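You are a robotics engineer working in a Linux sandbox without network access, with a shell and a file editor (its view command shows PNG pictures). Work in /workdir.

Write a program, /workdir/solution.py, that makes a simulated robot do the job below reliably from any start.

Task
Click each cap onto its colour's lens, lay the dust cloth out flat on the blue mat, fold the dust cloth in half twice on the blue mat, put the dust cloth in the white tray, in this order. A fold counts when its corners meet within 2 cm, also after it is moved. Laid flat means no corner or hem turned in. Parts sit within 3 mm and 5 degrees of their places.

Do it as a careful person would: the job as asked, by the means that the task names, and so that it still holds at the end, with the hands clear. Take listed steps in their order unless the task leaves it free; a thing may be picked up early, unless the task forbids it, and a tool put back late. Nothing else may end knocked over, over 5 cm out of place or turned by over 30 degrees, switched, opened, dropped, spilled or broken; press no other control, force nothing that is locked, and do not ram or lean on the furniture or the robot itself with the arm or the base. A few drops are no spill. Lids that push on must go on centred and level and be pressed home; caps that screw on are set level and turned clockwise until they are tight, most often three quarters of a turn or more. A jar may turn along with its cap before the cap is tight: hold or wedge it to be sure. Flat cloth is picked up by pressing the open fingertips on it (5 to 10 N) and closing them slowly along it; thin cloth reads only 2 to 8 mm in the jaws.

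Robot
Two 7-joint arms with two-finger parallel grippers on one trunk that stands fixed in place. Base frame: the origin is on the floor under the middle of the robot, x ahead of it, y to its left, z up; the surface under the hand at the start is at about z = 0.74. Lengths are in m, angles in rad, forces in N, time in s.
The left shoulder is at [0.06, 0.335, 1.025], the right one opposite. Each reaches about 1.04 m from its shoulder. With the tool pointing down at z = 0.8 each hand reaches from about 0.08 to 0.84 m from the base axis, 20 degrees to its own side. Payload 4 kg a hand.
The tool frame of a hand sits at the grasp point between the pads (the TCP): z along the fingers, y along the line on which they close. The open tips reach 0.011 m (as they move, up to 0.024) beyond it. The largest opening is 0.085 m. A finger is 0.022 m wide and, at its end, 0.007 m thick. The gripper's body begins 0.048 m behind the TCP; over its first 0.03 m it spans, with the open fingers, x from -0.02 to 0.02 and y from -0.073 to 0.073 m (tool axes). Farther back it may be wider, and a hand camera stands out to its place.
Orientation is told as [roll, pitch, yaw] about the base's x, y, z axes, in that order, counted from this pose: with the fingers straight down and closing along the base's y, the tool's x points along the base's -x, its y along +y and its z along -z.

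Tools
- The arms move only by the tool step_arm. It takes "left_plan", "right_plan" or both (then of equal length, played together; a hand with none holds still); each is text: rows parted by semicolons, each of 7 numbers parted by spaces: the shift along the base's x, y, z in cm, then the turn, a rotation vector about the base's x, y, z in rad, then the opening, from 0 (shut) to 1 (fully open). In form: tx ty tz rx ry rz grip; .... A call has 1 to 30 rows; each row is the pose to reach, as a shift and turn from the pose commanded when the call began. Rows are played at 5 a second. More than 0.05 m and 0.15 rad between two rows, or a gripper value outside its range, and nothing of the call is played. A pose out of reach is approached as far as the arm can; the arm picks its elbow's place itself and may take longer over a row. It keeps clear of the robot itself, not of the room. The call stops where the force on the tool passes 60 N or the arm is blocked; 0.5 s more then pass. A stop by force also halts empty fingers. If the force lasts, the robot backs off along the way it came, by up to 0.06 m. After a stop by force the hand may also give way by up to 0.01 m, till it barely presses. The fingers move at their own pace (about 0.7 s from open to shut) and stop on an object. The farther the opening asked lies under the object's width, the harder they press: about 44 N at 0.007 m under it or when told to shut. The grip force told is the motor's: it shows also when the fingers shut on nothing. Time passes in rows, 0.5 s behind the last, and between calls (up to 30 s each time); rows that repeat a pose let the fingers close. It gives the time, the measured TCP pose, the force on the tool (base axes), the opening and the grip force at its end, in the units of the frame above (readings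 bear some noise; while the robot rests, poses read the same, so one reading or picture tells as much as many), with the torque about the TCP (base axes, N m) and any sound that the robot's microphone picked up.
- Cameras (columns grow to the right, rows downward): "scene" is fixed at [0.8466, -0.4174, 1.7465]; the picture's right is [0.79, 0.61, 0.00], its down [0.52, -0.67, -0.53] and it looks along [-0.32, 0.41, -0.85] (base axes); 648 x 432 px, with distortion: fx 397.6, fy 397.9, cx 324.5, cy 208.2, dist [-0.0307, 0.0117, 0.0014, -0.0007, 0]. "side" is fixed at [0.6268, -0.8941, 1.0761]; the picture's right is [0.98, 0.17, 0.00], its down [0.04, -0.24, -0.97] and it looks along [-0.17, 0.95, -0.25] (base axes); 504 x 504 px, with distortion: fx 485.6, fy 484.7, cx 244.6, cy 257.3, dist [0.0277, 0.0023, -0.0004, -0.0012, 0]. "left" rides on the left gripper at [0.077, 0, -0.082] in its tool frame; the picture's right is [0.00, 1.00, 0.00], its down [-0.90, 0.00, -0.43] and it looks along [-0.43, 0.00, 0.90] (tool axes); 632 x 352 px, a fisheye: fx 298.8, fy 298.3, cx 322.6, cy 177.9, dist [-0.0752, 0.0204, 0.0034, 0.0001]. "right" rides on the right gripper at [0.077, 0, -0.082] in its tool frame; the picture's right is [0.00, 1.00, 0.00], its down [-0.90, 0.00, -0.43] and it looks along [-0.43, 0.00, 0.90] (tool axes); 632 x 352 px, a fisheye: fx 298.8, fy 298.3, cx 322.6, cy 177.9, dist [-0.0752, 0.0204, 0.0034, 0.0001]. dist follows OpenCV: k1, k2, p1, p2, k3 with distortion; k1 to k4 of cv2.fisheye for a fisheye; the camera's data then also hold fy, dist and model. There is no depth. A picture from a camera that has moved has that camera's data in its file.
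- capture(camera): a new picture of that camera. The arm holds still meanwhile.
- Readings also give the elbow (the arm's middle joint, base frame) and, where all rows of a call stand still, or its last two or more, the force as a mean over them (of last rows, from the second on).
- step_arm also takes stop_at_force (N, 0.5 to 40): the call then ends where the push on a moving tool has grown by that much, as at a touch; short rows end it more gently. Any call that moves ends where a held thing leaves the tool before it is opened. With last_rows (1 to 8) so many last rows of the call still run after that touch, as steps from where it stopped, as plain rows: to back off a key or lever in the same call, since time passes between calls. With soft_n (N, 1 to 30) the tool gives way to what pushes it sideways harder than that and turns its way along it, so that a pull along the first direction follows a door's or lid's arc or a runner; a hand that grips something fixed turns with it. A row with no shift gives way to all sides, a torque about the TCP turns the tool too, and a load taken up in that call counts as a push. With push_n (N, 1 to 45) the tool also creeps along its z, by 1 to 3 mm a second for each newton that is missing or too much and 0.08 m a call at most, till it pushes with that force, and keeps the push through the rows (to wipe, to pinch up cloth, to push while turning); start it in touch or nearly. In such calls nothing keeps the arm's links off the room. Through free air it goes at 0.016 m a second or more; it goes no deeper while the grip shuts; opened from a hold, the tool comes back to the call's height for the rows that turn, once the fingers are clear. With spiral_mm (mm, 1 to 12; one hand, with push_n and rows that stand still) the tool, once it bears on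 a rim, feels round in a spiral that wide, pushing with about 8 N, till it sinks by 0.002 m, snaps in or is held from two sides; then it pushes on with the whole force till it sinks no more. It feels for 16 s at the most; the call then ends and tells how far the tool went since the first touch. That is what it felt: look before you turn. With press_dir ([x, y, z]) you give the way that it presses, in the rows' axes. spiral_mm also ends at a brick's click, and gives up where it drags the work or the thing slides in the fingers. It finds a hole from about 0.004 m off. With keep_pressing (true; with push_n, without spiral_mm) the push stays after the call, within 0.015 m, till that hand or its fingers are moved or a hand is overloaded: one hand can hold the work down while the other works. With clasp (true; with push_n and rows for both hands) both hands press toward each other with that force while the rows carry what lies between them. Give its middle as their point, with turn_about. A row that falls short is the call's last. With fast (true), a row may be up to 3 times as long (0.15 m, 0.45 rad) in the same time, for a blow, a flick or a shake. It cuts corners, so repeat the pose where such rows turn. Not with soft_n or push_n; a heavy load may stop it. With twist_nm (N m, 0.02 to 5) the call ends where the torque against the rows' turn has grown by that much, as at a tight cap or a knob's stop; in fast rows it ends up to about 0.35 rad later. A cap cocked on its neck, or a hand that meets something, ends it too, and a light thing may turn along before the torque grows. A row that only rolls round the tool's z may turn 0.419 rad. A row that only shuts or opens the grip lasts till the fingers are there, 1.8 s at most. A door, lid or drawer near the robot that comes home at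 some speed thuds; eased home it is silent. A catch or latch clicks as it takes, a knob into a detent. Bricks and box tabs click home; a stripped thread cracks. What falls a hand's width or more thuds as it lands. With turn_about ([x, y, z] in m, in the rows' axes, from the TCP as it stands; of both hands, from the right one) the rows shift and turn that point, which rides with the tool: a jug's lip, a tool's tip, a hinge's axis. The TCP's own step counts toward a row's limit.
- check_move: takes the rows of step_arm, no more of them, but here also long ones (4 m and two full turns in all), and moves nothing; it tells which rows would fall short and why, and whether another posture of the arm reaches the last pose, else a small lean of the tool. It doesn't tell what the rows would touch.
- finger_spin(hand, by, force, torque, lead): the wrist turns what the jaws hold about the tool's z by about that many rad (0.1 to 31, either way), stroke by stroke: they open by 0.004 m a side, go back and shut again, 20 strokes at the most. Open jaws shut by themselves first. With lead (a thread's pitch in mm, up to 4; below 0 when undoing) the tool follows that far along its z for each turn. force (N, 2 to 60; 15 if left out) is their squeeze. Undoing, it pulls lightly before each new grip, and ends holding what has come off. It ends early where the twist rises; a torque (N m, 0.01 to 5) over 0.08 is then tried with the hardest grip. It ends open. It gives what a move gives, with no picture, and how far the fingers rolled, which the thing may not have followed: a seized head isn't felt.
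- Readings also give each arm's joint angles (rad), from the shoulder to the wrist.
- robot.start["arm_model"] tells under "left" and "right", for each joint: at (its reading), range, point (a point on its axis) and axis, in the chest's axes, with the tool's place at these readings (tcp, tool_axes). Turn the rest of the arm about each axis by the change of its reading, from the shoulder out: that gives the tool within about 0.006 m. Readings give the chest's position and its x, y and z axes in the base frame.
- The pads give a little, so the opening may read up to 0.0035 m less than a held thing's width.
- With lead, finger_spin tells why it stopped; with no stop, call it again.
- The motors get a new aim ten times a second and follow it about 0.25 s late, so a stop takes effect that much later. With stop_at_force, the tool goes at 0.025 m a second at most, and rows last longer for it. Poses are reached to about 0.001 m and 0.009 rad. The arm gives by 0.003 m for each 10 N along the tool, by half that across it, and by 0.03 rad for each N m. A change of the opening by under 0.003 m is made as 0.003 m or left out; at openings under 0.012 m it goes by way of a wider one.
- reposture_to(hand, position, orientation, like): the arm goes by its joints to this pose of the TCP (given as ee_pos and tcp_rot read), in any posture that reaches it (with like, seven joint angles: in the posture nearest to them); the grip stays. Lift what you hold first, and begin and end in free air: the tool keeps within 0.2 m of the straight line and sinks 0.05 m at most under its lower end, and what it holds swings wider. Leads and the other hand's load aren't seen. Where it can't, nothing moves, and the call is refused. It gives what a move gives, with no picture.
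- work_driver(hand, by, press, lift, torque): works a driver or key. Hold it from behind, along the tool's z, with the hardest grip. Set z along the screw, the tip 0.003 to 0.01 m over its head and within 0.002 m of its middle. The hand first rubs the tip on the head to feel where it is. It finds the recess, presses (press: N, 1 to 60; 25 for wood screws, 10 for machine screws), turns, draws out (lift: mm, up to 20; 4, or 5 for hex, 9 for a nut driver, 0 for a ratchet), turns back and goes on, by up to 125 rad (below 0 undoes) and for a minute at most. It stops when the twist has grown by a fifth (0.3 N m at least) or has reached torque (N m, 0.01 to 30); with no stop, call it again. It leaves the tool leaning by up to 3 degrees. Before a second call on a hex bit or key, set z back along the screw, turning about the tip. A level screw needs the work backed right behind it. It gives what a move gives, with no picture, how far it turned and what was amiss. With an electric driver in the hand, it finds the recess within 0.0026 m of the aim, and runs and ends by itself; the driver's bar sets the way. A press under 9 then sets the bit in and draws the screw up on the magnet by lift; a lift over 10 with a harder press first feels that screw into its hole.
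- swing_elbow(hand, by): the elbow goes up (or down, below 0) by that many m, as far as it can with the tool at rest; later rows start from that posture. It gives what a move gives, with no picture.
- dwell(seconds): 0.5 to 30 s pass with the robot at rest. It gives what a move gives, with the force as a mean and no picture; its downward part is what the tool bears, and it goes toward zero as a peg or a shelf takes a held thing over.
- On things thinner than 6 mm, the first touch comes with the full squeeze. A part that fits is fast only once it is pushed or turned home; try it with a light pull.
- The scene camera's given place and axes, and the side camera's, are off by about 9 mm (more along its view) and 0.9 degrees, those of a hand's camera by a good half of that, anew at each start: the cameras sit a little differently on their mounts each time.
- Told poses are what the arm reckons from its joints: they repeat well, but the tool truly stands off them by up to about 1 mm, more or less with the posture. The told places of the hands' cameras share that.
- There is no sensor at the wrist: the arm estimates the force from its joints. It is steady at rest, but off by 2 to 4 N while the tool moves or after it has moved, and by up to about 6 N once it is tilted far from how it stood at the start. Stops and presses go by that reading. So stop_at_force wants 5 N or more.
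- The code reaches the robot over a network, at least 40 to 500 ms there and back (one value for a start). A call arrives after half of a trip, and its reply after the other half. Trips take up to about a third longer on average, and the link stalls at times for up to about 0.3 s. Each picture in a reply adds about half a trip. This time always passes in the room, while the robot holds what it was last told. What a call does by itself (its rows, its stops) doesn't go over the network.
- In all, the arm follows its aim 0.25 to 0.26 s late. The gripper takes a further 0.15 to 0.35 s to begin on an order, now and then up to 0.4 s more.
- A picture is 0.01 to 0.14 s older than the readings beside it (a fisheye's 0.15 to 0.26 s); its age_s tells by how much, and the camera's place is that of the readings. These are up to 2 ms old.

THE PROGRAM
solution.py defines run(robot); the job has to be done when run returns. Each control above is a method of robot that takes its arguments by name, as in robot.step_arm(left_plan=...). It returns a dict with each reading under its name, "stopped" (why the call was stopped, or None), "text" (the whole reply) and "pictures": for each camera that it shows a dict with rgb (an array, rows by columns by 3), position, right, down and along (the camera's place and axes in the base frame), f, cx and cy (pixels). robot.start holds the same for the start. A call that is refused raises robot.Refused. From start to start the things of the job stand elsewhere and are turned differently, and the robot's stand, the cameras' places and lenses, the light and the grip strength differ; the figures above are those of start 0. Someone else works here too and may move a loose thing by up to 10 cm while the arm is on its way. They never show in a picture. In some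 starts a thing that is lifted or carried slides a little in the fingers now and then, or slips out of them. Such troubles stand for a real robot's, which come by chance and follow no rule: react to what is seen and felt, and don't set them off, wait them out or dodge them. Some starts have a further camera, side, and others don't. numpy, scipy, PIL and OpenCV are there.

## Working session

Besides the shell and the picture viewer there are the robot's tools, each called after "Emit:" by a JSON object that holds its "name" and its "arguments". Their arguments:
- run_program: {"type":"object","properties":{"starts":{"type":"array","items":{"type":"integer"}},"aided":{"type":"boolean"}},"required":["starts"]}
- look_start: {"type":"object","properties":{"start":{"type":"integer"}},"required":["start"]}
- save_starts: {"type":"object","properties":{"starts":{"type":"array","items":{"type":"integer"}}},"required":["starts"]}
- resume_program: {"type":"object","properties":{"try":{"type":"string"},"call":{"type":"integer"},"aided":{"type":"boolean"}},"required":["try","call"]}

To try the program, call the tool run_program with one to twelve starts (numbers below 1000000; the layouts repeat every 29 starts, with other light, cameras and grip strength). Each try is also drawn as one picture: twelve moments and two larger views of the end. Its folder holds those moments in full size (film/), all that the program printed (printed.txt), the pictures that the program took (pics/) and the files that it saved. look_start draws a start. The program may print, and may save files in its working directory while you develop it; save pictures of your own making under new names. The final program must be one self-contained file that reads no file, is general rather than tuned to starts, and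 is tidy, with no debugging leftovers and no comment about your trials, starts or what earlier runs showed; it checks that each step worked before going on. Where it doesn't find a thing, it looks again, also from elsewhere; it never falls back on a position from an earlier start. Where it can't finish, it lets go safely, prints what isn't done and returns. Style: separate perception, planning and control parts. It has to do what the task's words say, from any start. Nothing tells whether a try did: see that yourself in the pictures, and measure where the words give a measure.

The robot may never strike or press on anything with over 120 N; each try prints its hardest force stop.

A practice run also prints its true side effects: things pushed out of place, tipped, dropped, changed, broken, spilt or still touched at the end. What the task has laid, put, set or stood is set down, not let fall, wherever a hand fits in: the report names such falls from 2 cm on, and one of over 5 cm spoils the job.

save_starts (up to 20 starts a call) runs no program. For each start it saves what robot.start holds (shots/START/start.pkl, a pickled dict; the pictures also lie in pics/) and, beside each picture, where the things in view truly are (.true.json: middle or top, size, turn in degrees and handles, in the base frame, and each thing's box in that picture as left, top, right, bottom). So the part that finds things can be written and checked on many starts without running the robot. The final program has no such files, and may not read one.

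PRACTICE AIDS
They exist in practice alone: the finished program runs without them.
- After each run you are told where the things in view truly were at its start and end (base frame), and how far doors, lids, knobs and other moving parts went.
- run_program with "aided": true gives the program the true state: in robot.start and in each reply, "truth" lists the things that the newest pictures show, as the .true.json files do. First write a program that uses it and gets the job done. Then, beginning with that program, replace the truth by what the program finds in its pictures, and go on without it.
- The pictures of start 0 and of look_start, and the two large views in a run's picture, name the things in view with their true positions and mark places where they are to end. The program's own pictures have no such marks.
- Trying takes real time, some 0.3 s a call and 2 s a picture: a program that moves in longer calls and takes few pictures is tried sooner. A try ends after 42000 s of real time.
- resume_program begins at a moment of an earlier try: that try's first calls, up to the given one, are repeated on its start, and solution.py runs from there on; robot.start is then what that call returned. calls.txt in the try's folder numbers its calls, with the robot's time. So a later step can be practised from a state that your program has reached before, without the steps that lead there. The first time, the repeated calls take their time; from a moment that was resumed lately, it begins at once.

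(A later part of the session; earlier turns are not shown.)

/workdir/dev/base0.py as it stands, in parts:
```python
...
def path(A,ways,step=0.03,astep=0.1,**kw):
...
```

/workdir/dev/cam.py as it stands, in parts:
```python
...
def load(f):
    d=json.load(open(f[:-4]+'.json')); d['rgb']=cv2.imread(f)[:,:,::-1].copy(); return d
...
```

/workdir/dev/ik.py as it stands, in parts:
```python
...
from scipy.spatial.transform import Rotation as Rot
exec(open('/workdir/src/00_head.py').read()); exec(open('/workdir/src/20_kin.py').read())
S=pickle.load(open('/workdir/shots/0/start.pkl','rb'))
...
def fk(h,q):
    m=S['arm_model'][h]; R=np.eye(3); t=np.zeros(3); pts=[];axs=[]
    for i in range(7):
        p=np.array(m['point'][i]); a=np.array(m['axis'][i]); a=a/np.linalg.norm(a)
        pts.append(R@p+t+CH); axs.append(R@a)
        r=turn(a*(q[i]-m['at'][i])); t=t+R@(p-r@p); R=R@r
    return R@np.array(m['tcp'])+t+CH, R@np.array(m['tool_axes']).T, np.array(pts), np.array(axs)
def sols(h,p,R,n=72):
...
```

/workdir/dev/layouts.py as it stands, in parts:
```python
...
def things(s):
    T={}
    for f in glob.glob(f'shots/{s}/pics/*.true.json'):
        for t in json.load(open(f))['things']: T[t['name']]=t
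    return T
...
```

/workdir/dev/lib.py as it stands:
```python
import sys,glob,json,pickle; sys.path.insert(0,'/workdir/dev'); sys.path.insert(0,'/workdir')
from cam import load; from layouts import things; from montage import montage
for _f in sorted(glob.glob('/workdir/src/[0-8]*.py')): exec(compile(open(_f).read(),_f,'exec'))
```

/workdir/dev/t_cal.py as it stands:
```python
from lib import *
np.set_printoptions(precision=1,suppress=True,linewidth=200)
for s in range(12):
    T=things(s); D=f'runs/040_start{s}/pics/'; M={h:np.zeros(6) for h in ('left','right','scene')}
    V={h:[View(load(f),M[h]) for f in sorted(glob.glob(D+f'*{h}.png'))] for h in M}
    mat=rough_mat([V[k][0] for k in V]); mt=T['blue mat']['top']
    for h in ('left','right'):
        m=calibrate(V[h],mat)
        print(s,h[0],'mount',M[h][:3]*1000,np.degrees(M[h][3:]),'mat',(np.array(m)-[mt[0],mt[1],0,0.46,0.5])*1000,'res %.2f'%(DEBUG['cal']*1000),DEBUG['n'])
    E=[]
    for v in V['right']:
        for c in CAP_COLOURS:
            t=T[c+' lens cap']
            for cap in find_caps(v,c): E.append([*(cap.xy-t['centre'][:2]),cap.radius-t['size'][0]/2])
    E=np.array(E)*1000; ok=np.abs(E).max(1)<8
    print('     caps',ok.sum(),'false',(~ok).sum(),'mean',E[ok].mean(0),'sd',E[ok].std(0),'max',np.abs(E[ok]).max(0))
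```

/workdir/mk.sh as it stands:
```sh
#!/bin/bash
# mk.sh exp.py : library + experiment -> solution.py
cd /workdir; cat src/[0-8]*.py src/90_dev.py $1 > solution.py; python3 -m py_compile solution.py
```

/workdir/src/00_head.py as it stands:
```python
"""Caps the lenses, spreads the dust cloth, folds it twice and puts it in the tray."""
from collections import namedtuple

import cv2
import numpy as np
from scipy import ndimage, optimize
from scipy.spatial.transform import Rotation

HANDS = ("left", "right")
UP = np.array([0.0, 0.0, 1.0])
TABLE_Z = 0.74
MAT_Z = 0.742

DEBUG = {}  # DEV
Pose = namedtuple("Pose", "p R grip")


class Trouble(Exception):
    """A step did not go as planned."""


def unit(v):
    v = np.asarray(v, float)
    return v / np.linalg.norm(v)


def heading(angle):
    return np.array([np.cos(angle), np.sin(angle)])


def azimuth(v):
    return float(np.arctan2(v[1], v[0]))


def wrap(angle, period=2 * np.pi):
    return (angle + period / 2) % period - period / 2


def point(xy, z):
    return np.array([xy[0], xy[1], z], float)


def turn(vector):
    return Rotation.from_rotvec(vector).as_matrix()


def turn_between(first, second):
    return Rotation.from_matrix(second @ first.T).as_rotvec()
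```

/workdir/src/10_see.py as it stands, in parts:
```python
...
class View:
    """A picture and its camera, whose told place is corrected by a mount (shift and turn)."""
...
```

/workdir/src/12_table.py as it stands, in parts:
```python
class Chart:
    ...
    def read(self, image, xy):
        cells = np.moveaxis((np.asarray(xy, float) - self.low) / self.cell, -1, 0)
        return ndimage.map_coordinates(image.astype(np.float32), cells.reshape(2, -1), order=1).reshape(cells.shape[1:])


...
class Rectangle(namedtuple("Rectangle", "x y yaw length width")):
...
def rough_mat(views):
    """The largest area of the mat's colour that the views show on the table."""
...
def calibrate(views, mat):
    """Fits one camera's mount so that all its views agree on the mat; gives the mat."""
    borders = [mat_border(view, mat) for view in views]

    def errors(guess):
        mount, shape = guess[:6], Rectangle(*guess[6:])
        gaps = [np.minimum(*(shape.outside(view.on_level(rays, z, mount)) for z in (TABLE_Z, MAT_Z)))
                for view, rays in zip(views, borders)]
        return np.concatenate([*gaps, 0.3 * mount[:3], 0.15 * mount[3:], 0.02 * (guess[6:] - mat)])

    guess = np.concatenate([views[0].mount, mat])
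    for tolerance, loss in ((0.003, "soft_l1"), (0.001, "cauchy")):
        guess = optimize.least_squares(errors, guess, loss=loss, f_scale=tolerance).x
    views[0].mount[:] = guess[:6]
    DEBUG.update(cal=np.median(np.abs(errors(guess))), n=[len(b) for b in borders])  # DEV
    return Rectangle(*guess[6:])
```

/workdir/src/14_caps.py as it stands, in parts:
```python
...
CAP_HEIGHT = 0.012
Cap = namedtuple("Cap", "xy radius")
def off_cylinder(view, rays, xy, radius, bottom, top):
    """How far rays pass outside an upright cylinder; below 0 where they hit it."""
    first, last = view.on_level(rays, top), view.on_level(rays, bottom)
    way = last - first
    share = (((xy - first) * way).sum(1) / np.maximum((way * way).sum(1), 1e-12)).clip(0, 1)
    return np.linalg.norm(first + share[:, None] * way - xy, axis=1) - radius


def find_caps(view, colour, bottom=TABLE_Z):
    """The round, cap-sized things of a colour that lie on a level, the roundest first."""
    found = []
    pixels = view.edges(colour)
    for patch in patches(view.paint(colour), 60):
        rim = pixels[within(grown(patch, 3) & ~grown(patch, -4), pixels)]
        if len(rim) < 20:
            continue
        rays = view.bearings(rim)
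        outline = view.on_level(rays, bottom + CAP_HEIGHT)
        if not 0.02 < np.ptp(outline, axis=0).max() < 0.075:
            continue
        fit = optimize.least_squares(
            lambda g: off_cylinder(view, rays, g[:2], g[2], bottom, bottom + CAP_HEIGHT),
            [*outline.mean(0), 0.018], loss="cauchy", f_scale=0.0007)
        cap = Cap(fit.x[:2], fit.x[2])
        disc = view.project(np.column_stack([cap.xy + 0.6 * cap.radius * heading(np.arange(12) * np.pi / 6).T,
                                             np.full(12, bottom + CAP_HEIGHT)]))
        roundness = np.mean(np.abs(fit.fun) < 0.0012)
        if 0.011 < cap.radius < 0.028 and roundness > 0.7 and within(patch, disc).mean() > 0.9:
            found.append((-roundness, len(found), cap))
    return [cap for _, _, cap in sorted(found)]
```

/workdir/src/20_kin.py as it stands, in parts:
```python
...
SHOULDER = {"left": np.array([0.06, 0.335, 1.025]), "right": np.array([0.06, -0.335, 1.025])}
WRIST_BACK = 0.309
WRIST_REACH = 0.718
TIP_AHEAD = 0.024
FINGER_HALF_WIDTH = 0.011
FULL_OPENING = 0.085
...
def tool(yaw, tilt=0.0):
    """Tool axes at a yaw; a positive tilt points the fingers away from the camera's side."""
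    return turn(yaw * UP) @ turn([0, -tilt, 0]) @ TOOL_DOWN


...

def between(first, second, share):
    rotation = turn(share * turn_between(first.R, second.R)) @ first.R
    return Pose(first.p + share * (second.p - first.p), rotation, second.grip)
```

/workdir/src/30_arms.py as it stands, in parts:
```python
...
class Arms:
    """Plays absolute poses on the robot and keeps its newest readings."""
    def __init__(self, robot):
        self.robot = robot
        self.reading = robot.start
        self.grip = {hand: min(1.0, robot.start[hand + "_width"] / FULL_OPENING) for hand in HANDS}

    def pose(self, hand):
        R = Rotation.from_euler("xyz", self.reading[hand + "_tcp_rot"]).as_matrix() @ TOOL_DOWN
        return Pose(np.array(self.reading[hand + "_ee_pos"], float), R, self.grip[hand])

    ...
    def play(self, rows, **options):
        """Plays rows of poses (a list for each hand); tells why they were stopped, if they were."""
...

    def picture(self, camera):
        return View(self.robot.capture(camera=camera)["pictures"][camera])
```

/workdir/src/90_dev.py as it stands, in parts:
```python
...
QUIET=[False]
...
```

```bash
cd /workdir && cat > dev/t_mat.py <<'E'
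from lib import *
np.set_printoptions(precision=0,suppress=True,linewidth=200)
for s in range(40):
    T=things(s); mt=T['blue mat']['top']; S=pickle.load(open(f'shots/{s}/start.pkl','rb'))
    V={h:View(S['pictures'][h],np.zeros(6)) for h in ('left','right','scene')}
    print('%2d'%s,(np.array(rough_mat([V['left'],V['right']]))-[mt[0],mt[1],0,0.46,0.5])*1000,np.round(np.array(S['left_ee_pos'])*100),np.round(np.array(S['right_ee_pos'])*100),'%.1f %.1f'%(S['left_joint angles'][6],S['right_joint angles'][6]),'yc',mt[1],S['left_tcp_rot'][2],S['right_tcp_rot'][2])
E
python3 dev/t_mat.py; sed -i "s/mat=rough_mat(\[V\[k\]\[0\] for k in V\])/mat=rough_mat([V[k][0] for k in HANDS])/" dev/t_cal.py; python3 dev/t_cal.py 2>&1 | tail -27
```

```text
 0 [-5.  2.  0. -0. -5.] [ 52.  14. 102.] [ 48. -26. 106.] 2.5 2.6 yc 0.09 0.0 -0.002
 1 [ -8.  -3.   0. -15. -15.] [ 38.   2. 100.] [ 46. -37. 102.] 2.2 -2.7 yc -0.06 0.0 0.0
 2 [-3. -8.  0. -5. -5.] [ 38.   1. 101.] [ 44. -40. 109.] 2.3 -2.5 yc -0.06 0.0 0.0
 3 [ 2. -5.  0. -5.  0.] [ 45.  10. 107.] [ 48. -38. 102.] 2.5 -2.6 yc 0.04 0.002 0.0
 4 [ 0. -3.  0. -0.  5.] [ 38.  -1. 100.] [ 52. -47. 105.] 2.3 -2.5 yc -0.06 0.0 0.0
 5 [2. 2. 0. 5. 5.] [ 54.   7. 110.] [ 51. -53. 104.] 2.5 -2.4 yc -0.06 0.002 0.0
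 6 [ 2.  3.  0. -5. -5.] [ 37.  -3. 100.] [ 48. -58. 101.] 2.2 -2.4 yc -0.11 0.0 0.0
 7 [-15. -12.   0. -20.  -5.] [ 38.  -0. 102.] [ 49. -57. 102.] 2.2 -2.4 yc -0.11 -0.002 -0.001
 8 [ -3. -10.   0.  -5.  -0.] [ 45.  10. 109.] [ 36. -69. 101.] 2.5 -2.3 yc 0.09 -0.001 0.0
 9 [ -3.  -5.   0.  -5. -10.] [ 38.   1. 103.] [ 51. -56. 105.] 2.3 -2.4 yc -0.06 0.002 0.0
10 [-10.   0.   0. -10.   0.] [ 46.   7. 105.] [ 51. -41. 108.] 2.4 -2.6 yc -0.01 0.0 0.002
11 [-3. -3.  0.  5. -5.] [ 53.  14. 101.] [ 47. -39. 101.] 2.5 -2.4 yc 0.04 0.0 0.0
12 [ 2. -3.  0.  5. -5.] [ 38.   3. 101.] [ 48. -45. 105.] 2.4 -2.5 yc -0.01 0.0 0.0
13 [ -5.   0.   0. -10.  -0.] [ 54.   3. 109.] [ 50. -40. 106.] 2.5 -2.5 yc -0.01 0.0 0.0
14 [17. -7.  0. 15.  5.] [ 37.  -4. 102.] [ 50. -56. 103.] 2.3 -2.4 yc -0.11 0.0 0.0
15 [15. -3.  0. 10.  5.] [ 44.  14. 109.] [ 48. -26. 107.] 2.5 2.5 yc 0.04 0.0 0.0
16 [  0.  -4. -14. -13.  -1.] [ 54.   2. 107.] [ 46. -43. 104.] 2.5 -2.6 yc -0.06 0.0 0.0
17 [ -8.  -3.  -0.  -5. -15.] [ 44.  12. 110.] [ 42. -19. 109.] 2.5 2.6 yc 0.09 0.0 -0.004
18 [  0.  -8.   0. -10.  -5.] [ 52.  16. 100.] [ 48. -26. 106.] 2.5 2.4 yc 0.09 0.002 0.004
19 [ -5.  -5.   0. -20. -10.] [ 52.  15. 102.] [ 54. -39. 102.] 2.5 -2.6 yc 0.04 -0.002 0.0
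20 [  2.   1. -18.   1.   2.] [ 44.  13. 104.] [ 49. -39. 101.] 2.5 -2.7 yc 0.04 0.0 0.0
21 [ -5.   0.   0.   0. -10.] [ 54.   3. 107.] [ 51. -48. 105.] 2.5 -2.4 yc -0.01 0.0 0.0
22 [ 0.  3.  0.  0. -5.] [ 44.  13. 110.] [ 49. -24. 107.] 2.5 2.5 yc 0.09 -0.002 -0.002
23 [-8. -3.  0. -5. -5.] [ 54.   5. 109.] [ 49. -52. 108.] 2.5 -2.4 yc -0.06 0.0 -0.002
24 [-10.  -8.   0. -20.  -5.] [ 51.  20. 105.] [ 45. -30. 107.] 2.6 2.5 yc 0.09 0.0 -0.002
25 [ -8.   0.   0. -15. -10.] [ 38.   3. 105.] [ 42. -35. 110.] 2.3 2.5 yc -0.06 0.0 -0.004
26 [ -3.  -5.   0. -15. -10.] [ 45.  10. 105.] [ 46. -29. 109.] 2.5 2.5 yc 0.09 0.0 0.0
27 [0. 5. 0. 0. 0.] [ 52.  15. 100.] [ 49. -23. 106.] 2.5 2.5 yc 0.09 0.0 -0.002
28 [  0.   0.   0.  -0. -10.] [ 38.  -1. 105.] [ 45. -44. 110.] 2.3 -2.6 yc -0.06 0.0 0.0
29 [ 0. 10.  0. -0. 10.] [ 52.  15. 102.] [ 48. -26. 103.] 2.5 2.5 yc 0.09 0.0 0.0
30 [  0.  10.   0.   0. -10.] [ 45.   7. 109.] [ 52. -41. 106.] 2.4 -2.6 yc -0.06 0.0 0.0
31 [  0.  -5.   0. -20.  -0.] [ 38.   2. 104.] [ 53. -53. 102.] 2.2 -2.4 yc -0.06 0.0 0.0
32 [-3. -0. -0.  5. -0.] [ 45.  10. 106.] [ 46. -28. 110.] 2.5 2.5 yc 0.04 0.0 0.0
33 [ -5.   0.   0.   0. -10.] [ 38.  -1. 100.] [ 47. -42. 106.] 2.4 -2.6 yc -0.06 0.0 0.0
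34 [-3. -3. -0. -5. -5.] [ 54.   3. 108.] [ 48. -40. 102.] 2.5 -2.6 yc -0.06 0.0 0.0
35 [-10.  -5.  -0. -10. -20.] [ 38.   1. 105.] [ 48. -48. 109.] 2.4 -2.5 yc -0.11 0.0 0.002
36 [ 2. -5.  0.  5. 10.] [ 59.  -2. 102.] [ 42. -50. 109.] 2.5 -2.5 yc -0.11 0.0 -0.002
37 [ -5.  -3.   0. -10. -15.] [ 45.  11. 106.] [ 48. -25. 104.] 2.5 2.6 yc 0.09 -0.002 0.0
38 [-8.  5.  0.  5. -0.] [ 46.   4. 100.] [ 55. -41. 104.] 2.4 -2.6 yc -0.06 0.0 0.0
39 [ -3.  -5.   0.  -5. -10.] [ 38.   3. 104.] [ 53. -36. 100.] 2.4 -2.7 yc -0.01 0.0 0.0
0 l mount [-2.   2.8 10.6] [-0.2 -0.2 -0.1] mat [-1.3 -0.  -0.4 -2.8 -2.8] res 0.17 [497, 226, 340, 213, 305]
0 r mount [-0.5 -1.3  7.1] [-0.1  0.2  0.1] mat [-1.3 -2.5  2.4 -3.  -2.5] res 0.14 [239, 241, 257, 192, 268]
     caps 23 false 0 mean [ 0.3 -2.2 -1.1] sd [0.6 0.5 0.4] max [1.7 3.  2.5]
1 l mount [-0.3  4.1  4.4] [-0.1  0.7 -0.3] mat [-1.3  3.3  2.2 -2.2 -4.1] res 0.14 [268, 215, 360, 322, 275]
1 r mount [-0.7  1.2 -5.6] [-0.1  0.2 -0.1] mat [ -3.2  -4.8   3.3  -1.2 -13.8] res 0.12 [222, 228, 282, 282, 240]
     caps 25 false 2 mean [-1.3  1.  -0.9] sd [0.6 0.5 0.3] max [2.4 1.8 1.4]
2 l mount [ -0.8  -4.3 -10.8] [-0.  -0.3 -0.4] mat [-0.7 -1.4  0.7 -1.1 -1. ] res 0.09 [276, 313, 439, 361, 305]
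2 r mount [ 7.2  3.9 -1.8] [-0.2  0.2 -0.5] mat [-1.4  1.2  5.4  3.  -3. ] res 0.12 [247, 208, 280, 279, 242]
     caps 24 false 3 mean [ 0.  -0.9 -0.8] sd [1.8 1.  0.5] max [4.2 2.5 2.2]
3 l mount [ 4.9 -4.1  6.5] [-0.1  0.3 -0.3] mat [-1.4  0.5 -3.8 -2.3 -2.4] res 0.16 [400, 223, 420, 414, 389]
3 r mount [ -4.5 -43.6 305.5] [-5.  17.7 21.3] mat [   9.9   79.6 -267.8 -374.5  400.4] res 0.72 [233, 287, 260, 260, 394]
Traceback (most recent call last):
  File "/workdir/dev/t_cal.py", line 15, in <module>
    E=np.array(E)*1000; ok=np.abs(E).max(1)<8
                           ~~~~~~~~~~~~~^^^
numpy.exceptions.AxisError: axis 1 is out of bounds for array of dimension 1
```

```bash
cd /workdir && python3 - <<'E'
s=open('src/00_head.py').read()
s=s.replace("from scipy import ndimage, optimize","from scipy import ndimage")
s+='''

def fit(errors, guess, spread, tolerances):
    """Least squares that ignores outliers; each value is expected within its spread of the guess."""
    guess, spread = np.array(guess, float), np.array(spread, float)
    values = guess.copy()
    for tolerance in tolerances:
        error = errors(values)
        slopes = np.column_stack([(errors(values + step) - error) * 100 for step in np.diag(spread) / 100])
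        weighted = slopes.T * (0.1 * tolerance ** 2 / (tolerance ** 2 + error ** 2) ** 2)
        values -= spread * np.linalg.solve(weighted @ slopes + np.eye(len(values)),
                                           weighted @ error + (values - guess) / spread)
    return values


def narrowing(first, last, steps=12):
    return [*np.geomspace(first, last, steps), last, last]

'''
open('src/00_head.py','w').write(s.replace("as_rotvec()\n\n\n\ndef","as_rotvec()\n\n\ndef"))
s=open('src/12_table.py').read()
a=s.index('        return np.concatenate([*gaps'); b=s.index("    views[0].mount[:]")
s=s[:a]+'''        return np.concatenate(gaps)

    spread = [0.005, 0.005, 0.008] + [0.009] * 3 + [0.01, 0.01, 0.02, 0.015, 0.015]
    guess = fit(errors, [0] * 6 + list(mat), spread, narrowing(0.02, 0.001))
'''+s[b:]
open('src/12_table.py','w').write(s)
s=open('src/14_caps.py').read()
a=s.index('        fit = optimize'); b=s.index("        disc = view")
s=s[:a]+'''        def errors(guess):
            return off_cylinder(view, rays, guess[:2], guess[2], bottom, bottom + CAP_HEIGHT)

        *xy, radius = fit(errors, [*outline.mean(0), 0.018], [0.01] * 3, narrowing(0.01, 0.001, 6))
        cap = Cap(np.array(xy), radius)
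'''+s[b:]
s=s.replace("np.abs(fit.fun)","np.abs(errors([*xy, radius]))").replace("            continue\n        def errors","            continue\n\n        def errors")
open('src/14_caps.py','w').write(s)

s=open('src/20_kin.py').read()
a=s.index('def between(')
s=s[:a]+'''def swing_and_roll(first, second):
    """The turn that aligns two tools' fingers, and the roll about the fingers that then remains."""
    axis = np.cross(first[:, 2], second[:, 2])
    swing = axis * np.arctan2(np.linalg.norm(axis), first[:, 2] @ second[:, 2]) / max(np.linalg.norm(axis), 1e-9)
    rest = (turn(swing) @ first).T @ second
    return swing, float(np.arctan2(rest[1, 0], rest[0, 0]))


def between(first, second, share, roll=None):
    swing, shortest = swing_and_roll(first.R, second.R)
    R = turn(share * swing) @ first.R @ turn(share * (shortest if roll is None else roll) * UP)
    return Pose(first.p + share * (second.p - first.p), R, second.grip)


def winding(hand, pose):
    """How far a pose rolls the wrist from its stop (0 to 2 pi), where the camera faces the raised elbow."""
    wrist = pose.p - WRIST_BACK * pose.R[:, 2]
    way = unit(wrist - SHOULDER[hand])
    span = min(np.linalg.norm(wrist - SHOULDER[hand]), UPPER_ARM + FOREARM)
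    along = (UPPER_ARM ** 2 - FOREARM ** 2 + span ** 2) / (2 * span)
    elbow = SHOULDER[hand] + along * way + np.sqrt(max(UPPER_ARM ** 2 - along ** 2, 0)) * unit(UP - way * way[2])
    return -azimuth((elbow - wrist) @ pose.R) % (2 * np.pi)

'''
s=s.replace("WRIST_BACK = 0.309\n","UPPER_ARM, FOREARM = 0.42, 0.315\nWRIST_BACK = 0.309\n")
open('src/20_kin.py','w').write(s)
E
python3 - <<'E'
import sys; sys.path.insert(0,'/workdir/dev')
from lib import *
S=pickle.load(open('/workdir/shots/0/start.pkl','rb')); P=np.array(S['arm_model']['right']['point']); print(np.linalg.norm(P[3]-P[1]),np.linalg.norm(P[5]-P[3]),S['arm_model']['right']['range'])
for s in range(12):
    S=pickle.load(open(f'/workdir/shots/{s}/start.pkl','rb'))
    print(s,[(round(winding(h,Pose(np.array(S[h+'_ee_pos']),tool(0),1)),2),round(np.pi-S[h+'_joint angles'][6],2)) for h in HANDS], round(winding('right',Pose(np.array(S['right_ee_pos']),tool(-1),1)),2))
E
python3 dev/t_cal.py 2>&1 | tail -30
```

```text
0.42079045854201585 0.31443546237662195 [[-3.05433, 3.05433], [-2.19911, 2.19911], [-3.05433, 3.05433], [0.03491, 2.53073], [-3.05433, 3.05433], [-2.04204, 2.04204], [-3.05433, 3.05433]]
0 [(5.89, 0.65), (0.17, 0.57)] 1.17
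1 [(5.5, 0.95), (6.19, 5.83)] 0.91
2 [(5.49, 0.8), (6.1, 5.66)] 0.82
3 [(5.74, 0.66), (6.18, 5.76)] 0.9
4 [(5.45, 0.87), (6.0, 5.63)] 0.72
5 [(5.78, 0.61), (5.88, 5.57)] 0.6
6 [(5.42, 0.98), (5.76, 5.54)] 0.48
7 [(5.46, 0.94), (5.78, 5.52)] 0.5
8 [(5.74, 0.66), (5.41, 5.44)] 0.12
9 [(5.48, 0.84), (5.82, 5.52)] 0.53
10 [(5.69, 0.74), (6.12, 5.72)] 0.84
11 [(5.88, 0.67), (6.15, 5.54)] 0.87
2 l mount [ -0.9  -4.2 -10.7] [-0.  -0.3 -0.4] mat [-0.8 -1.4  0.4 -1.2 -1.2] res 0.09 [276, 313, 439, 361, 305]
2 r mount [ 7.   3.7 -1.3] [-0.2  0.2 -0.4] mat [ -1.   -2.7   4.1   2.5 -10. ] res 0.13 [247, 208, 280, 279, 242]
     caps 24 false 2 mean [-0.1 -0.9 -0.8] sd [1.7 0.8 0.4] max [4.  2.2 2. ]
3 l mount [ 4.6 -3.8  6.3] [-0.   0.4 -0.3] mat [-1.4  0.5 -3.9 -2.2 -2.5] res 0.17 [400, 223, 420, 414, 389]
3 r mount [-5.3 -0.7 -2.5] [ 0.1 -0.   0.1] mat [-1.9  1.1  4.8  1.1 -5.6] res 0.26 [233, 287, 260, 260, 394]
     caps 24 false 0 mean [ 0.4  2.3 -0.9] sd [0.9 0.7 0.3] max [1.9 3.9 1.6]
4 l mount [3.  1.4 9.3] [-0.2 -0.2 -0.3] mat [ 0.3  0.2  2.6  0.5 -0.5] res 0.10 [268, 234, 431, 348, 306]
4 r mount [  2.5   3.9 -12. ] [-0.1  0.2 -0. ] mat [ 0.6  0.3 -5.5 -7.   1.8] res 0.17 [199, 220, 292, 290, 234]
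     caps 23 false 5 mean [-0.2  1.2 -1.3] sd [1.4 0.5 0.4] max [3.  2.2 2.7]
5 l mount [-5.6  4.  -0.4] [ 0.2 -0.   0.2] mat [ 0.5  2.5  2.  -2.3 -2.5] res 0.23 [464, 239, 448, 379, 305]
5 r mount [-0.9 -5.5 -3.7] [ 0.3  0.5 -0.3] mat [-1.7  3.6  4.4 -0.6  5.8] res 0.20 [160, 209, 287, 287, 295]
     caps 22 false 0 mean [-0.2 -0.  -1. ] sd [2.2 0.8 0.4] max [3.5 1.6 1.7]
6 l mount [-1.1 -1.   1.4] [ 0.   0.  -0.4] mat [-1.6 -0.   1.1 -2.5 -4.2] res 0.11 [270, 248, 373, 340, 274]
6 r mount [-1.6 -6.1 -1.5] [ 0.1 -0.1 -0. ] mat [ 0.  -0.7 -2.1 -1.4  0.7] res 0.11 [147, 218, 284, 285, 293]
     caps 25 false 0 mean [-0.9 -1.3 -0.9] sd [0.7 0.5 0.2] max [2.7 2.4 1.5]
7 l mount [ 3.9  2.2 -8.1] [-0.6  0.  -0.5] mat [-0.4  0.9  0.2 -1.3 -1.8] res 0.21 [283, 247, 428, 342, 306]
7 r mount [ 3.4 -0.7  0.3] [0.  0.3 0.1] mat [ -7.4  -7.2  13.6 -16.4  -8.8] res 0.21 [157, 222, 307, 305, 281]
     caps 23 false 2 mean [ 0.6  1.  -1.5] sd [3.9 1.7 0.3] max [7.5 3.3 1.9]
8 l mount [1.4 3.  3.2] [ 0.  0. -0.] mat [ 1.5 -1.3  0.2  0.5 -0.4] res 0.13 [401, 243, 381, 419, 421]
8 r mount [ 4.3 -0.7  4.3] [ 0.   0.3 -0.2] mat [ -3.6  -4.6   5.9 -11.   -6.1] res 0.20 [0, 224, 254, 251, 365]
     caps 21 false 0 mean [-1.2 -0.1 -1.4] sd [3.1 3.2 0.4] max [7.3 7.1 2.7]
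9 l mount [-2.6  2.2 -2.7] [ 0.1  0.3 -0.4] mat [ 0.5 -0.5 -0.5 -1.3 -2.3] res 0.11 [279, 241, 374, 334, 277]
9 r mount [ 3.6 -4.1 -1.2] [-0.1  0.2 -0. ] mat [  0.4  -4.9  -2.6  -3.8 -10.2] res 0.16 [157, 216, 285, 285, 287]
     caps 22 false 0 mean [ 0.   0.1 -1.2] sd [0.7 0.8 0.5] max [1.4 1.6 2.3]
10 l mount [-0.7  3.9  7.1] [-0.2 -0.3 -0. ] mat [-1.3  0.1  2.2 -0.4  0. ] res 0.35 [52, 72, 60, 154, 150]
10 r mount [ 1.6  1.4 -3.2] [-0.3  0.4  0.2] mat [-0.8  0.7  3.7 -0.8  0.1] res 0.14 [220, 226, 277, 277, 336]
     caps 24 false 0 mean [ 1.  -0.5 -0.8] sd [0.5 0.6 0.5] max [1.8 1.4 2.2]
11 l mount [2.8 1.7 2.4] [ 0.3  0.2 -0.3] mat [ 0.1 -1.  -1.6 -1.2  0.2] res 0.20 [486, 246, 414, 410, 404]
11 r mount [ 0.6  3.8 -2.4] [-0.3 -0.3  0.2] mat [-0.9 -2.1  2.5  1.8 -5.5] res 0.14 [168, 203, 254, 256, 346]
     caps 24 false 10 mean [-1.  -0.9 -0.6] sd [1.2 1.3 0.3] max [3.  2.6 1.4]
```

```bash
cd /workdir && python3 - <<'E'
import pickle,numpy as np
S=pickle.load(open('/workdir/shots/0/start.pkl','rb'))
for h in ('left','right'):
    m=S['arm_model'][h]; print(h,np.dot(m['axis'][6],m['tool_axes'][2]))
s=open('src/30_arms.py').read()
s=s.replace('''        self.grip = {hand''','''        self.mounts = {camera: np.zeros(6) for camera in robot.start["pictures"]}
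        self.grip = {hand''')
a=s.index('    def picture(')
s=s[:a]+'''    def winding(self, hand):
        model = self.robot.start["arm_model"][hand]
        return np.pi + np.sign(np.dot(model["axis"][6], model["tool_axes"][2])) * self.reading[hand + "_joint angles"][6]

    def travel(self, goals, **options):
        """Moves through free air, rolling each wrist the way round that keeps it off its stop."""
        rolls = {}
        for hand, goal in goals.items():
            shortest = swing_and_roll(self.pose(hand).R, goal.R)[1]
            wound, wanted = self.winding(hand), winding(hand, goal)
            rolls[hand] = wanted - wound + wrap(shortest - wanted + wound)
            if abs(wrap(wanted)) < WRIST_SLACK and -WRIST_SLACK < wound + shortest < 2 * np.pi + 2 * WRIST_SLACK:
                rolls[hand] = shortest
        count = max(int(np.ceil(max(
            np.linalg.norm(goal.p - self.pose(hand).p) / 0.045, 1,
            np.hypot(np.linalg.norm(swing_and_roll(self.pose(hand).R, goal.R)[0]), rolls[hand]) / 0.14)))
            for hand, goal in goals.items())
        return self.play({hand: [between(self.pose(hand), goal, k / count, rolls[hand]) for k in range(1, count + 1)]
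                          for hand, goal in goals.items()}, **options)

    def look(self, *cameras):
        """Pictures taken once the arms have come to rest."""
        self.reading = self.robot.dwell(seconds=0.5)
        return [View(self.robot.capture(camera=camera)["pictures"][camera], self.mounts[camera]) for camera in cameras]
'''
open('src/30_arms.py','w').write(s)
s=open('src/20_kin.py').read()
s=s.replace("TIP_AHEAD = 0.024\n","WRIST_SLACK = 0.2\nTIP_AHEAD = 0.024\n")
open('src/20_kin.py','w').write(s)
E
cat > exp/s2.py <<'E'
def run(robot):
    A=Arms(robot); QUIET[0]=True
    mat=rough_mat([View(robot.start['pictures'][h],A.mounts[h]) for h in HANDS]); yr=mat.y-0.305; x0=mat.x-mat.length/2
    def at(x,y,z,yaw,tilt=0): return Pose(np.array([x0+x,y,z]),tool(yaw,tilt),1)
    P={'right':[at(0.19,yr-0.02,0.99,-0.7),at(0.20,yr-0.06,0.91,-np.pi/2),at(0.17,yr+0.02,1.0,-np.pi),at(0.19,yr+0.02,0.92,-1.5*np.pi)],
       'left':[at(0.12,mat.y+0.20,0.94,0.6),at(0.18,mat.y+0.20,1.03,np.pi/2),at(0.15,mat.y+0.24,0.93,np.pi),at(0.15,mat.y+0.30,1.02,4.5)]}
    for h in HANDS:
        P[h].sort(key=lambda p:abs(winding(h,p)-A.winding(h)))
    for k in range(4):
        A.travel({h:P[h][k] for h in HANDS}); A.look('right','left')
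        print(' '.join('%.1f/%.1f e%.2f'%(winding(h,P[h][k]),A.winding(h),A.reading[h+'_elbow'][2]) for h in HANDS),end=' | ')
E
./mk.sh exp/s2.py
```

```text
left 1.00000221
right -1.00000173
```

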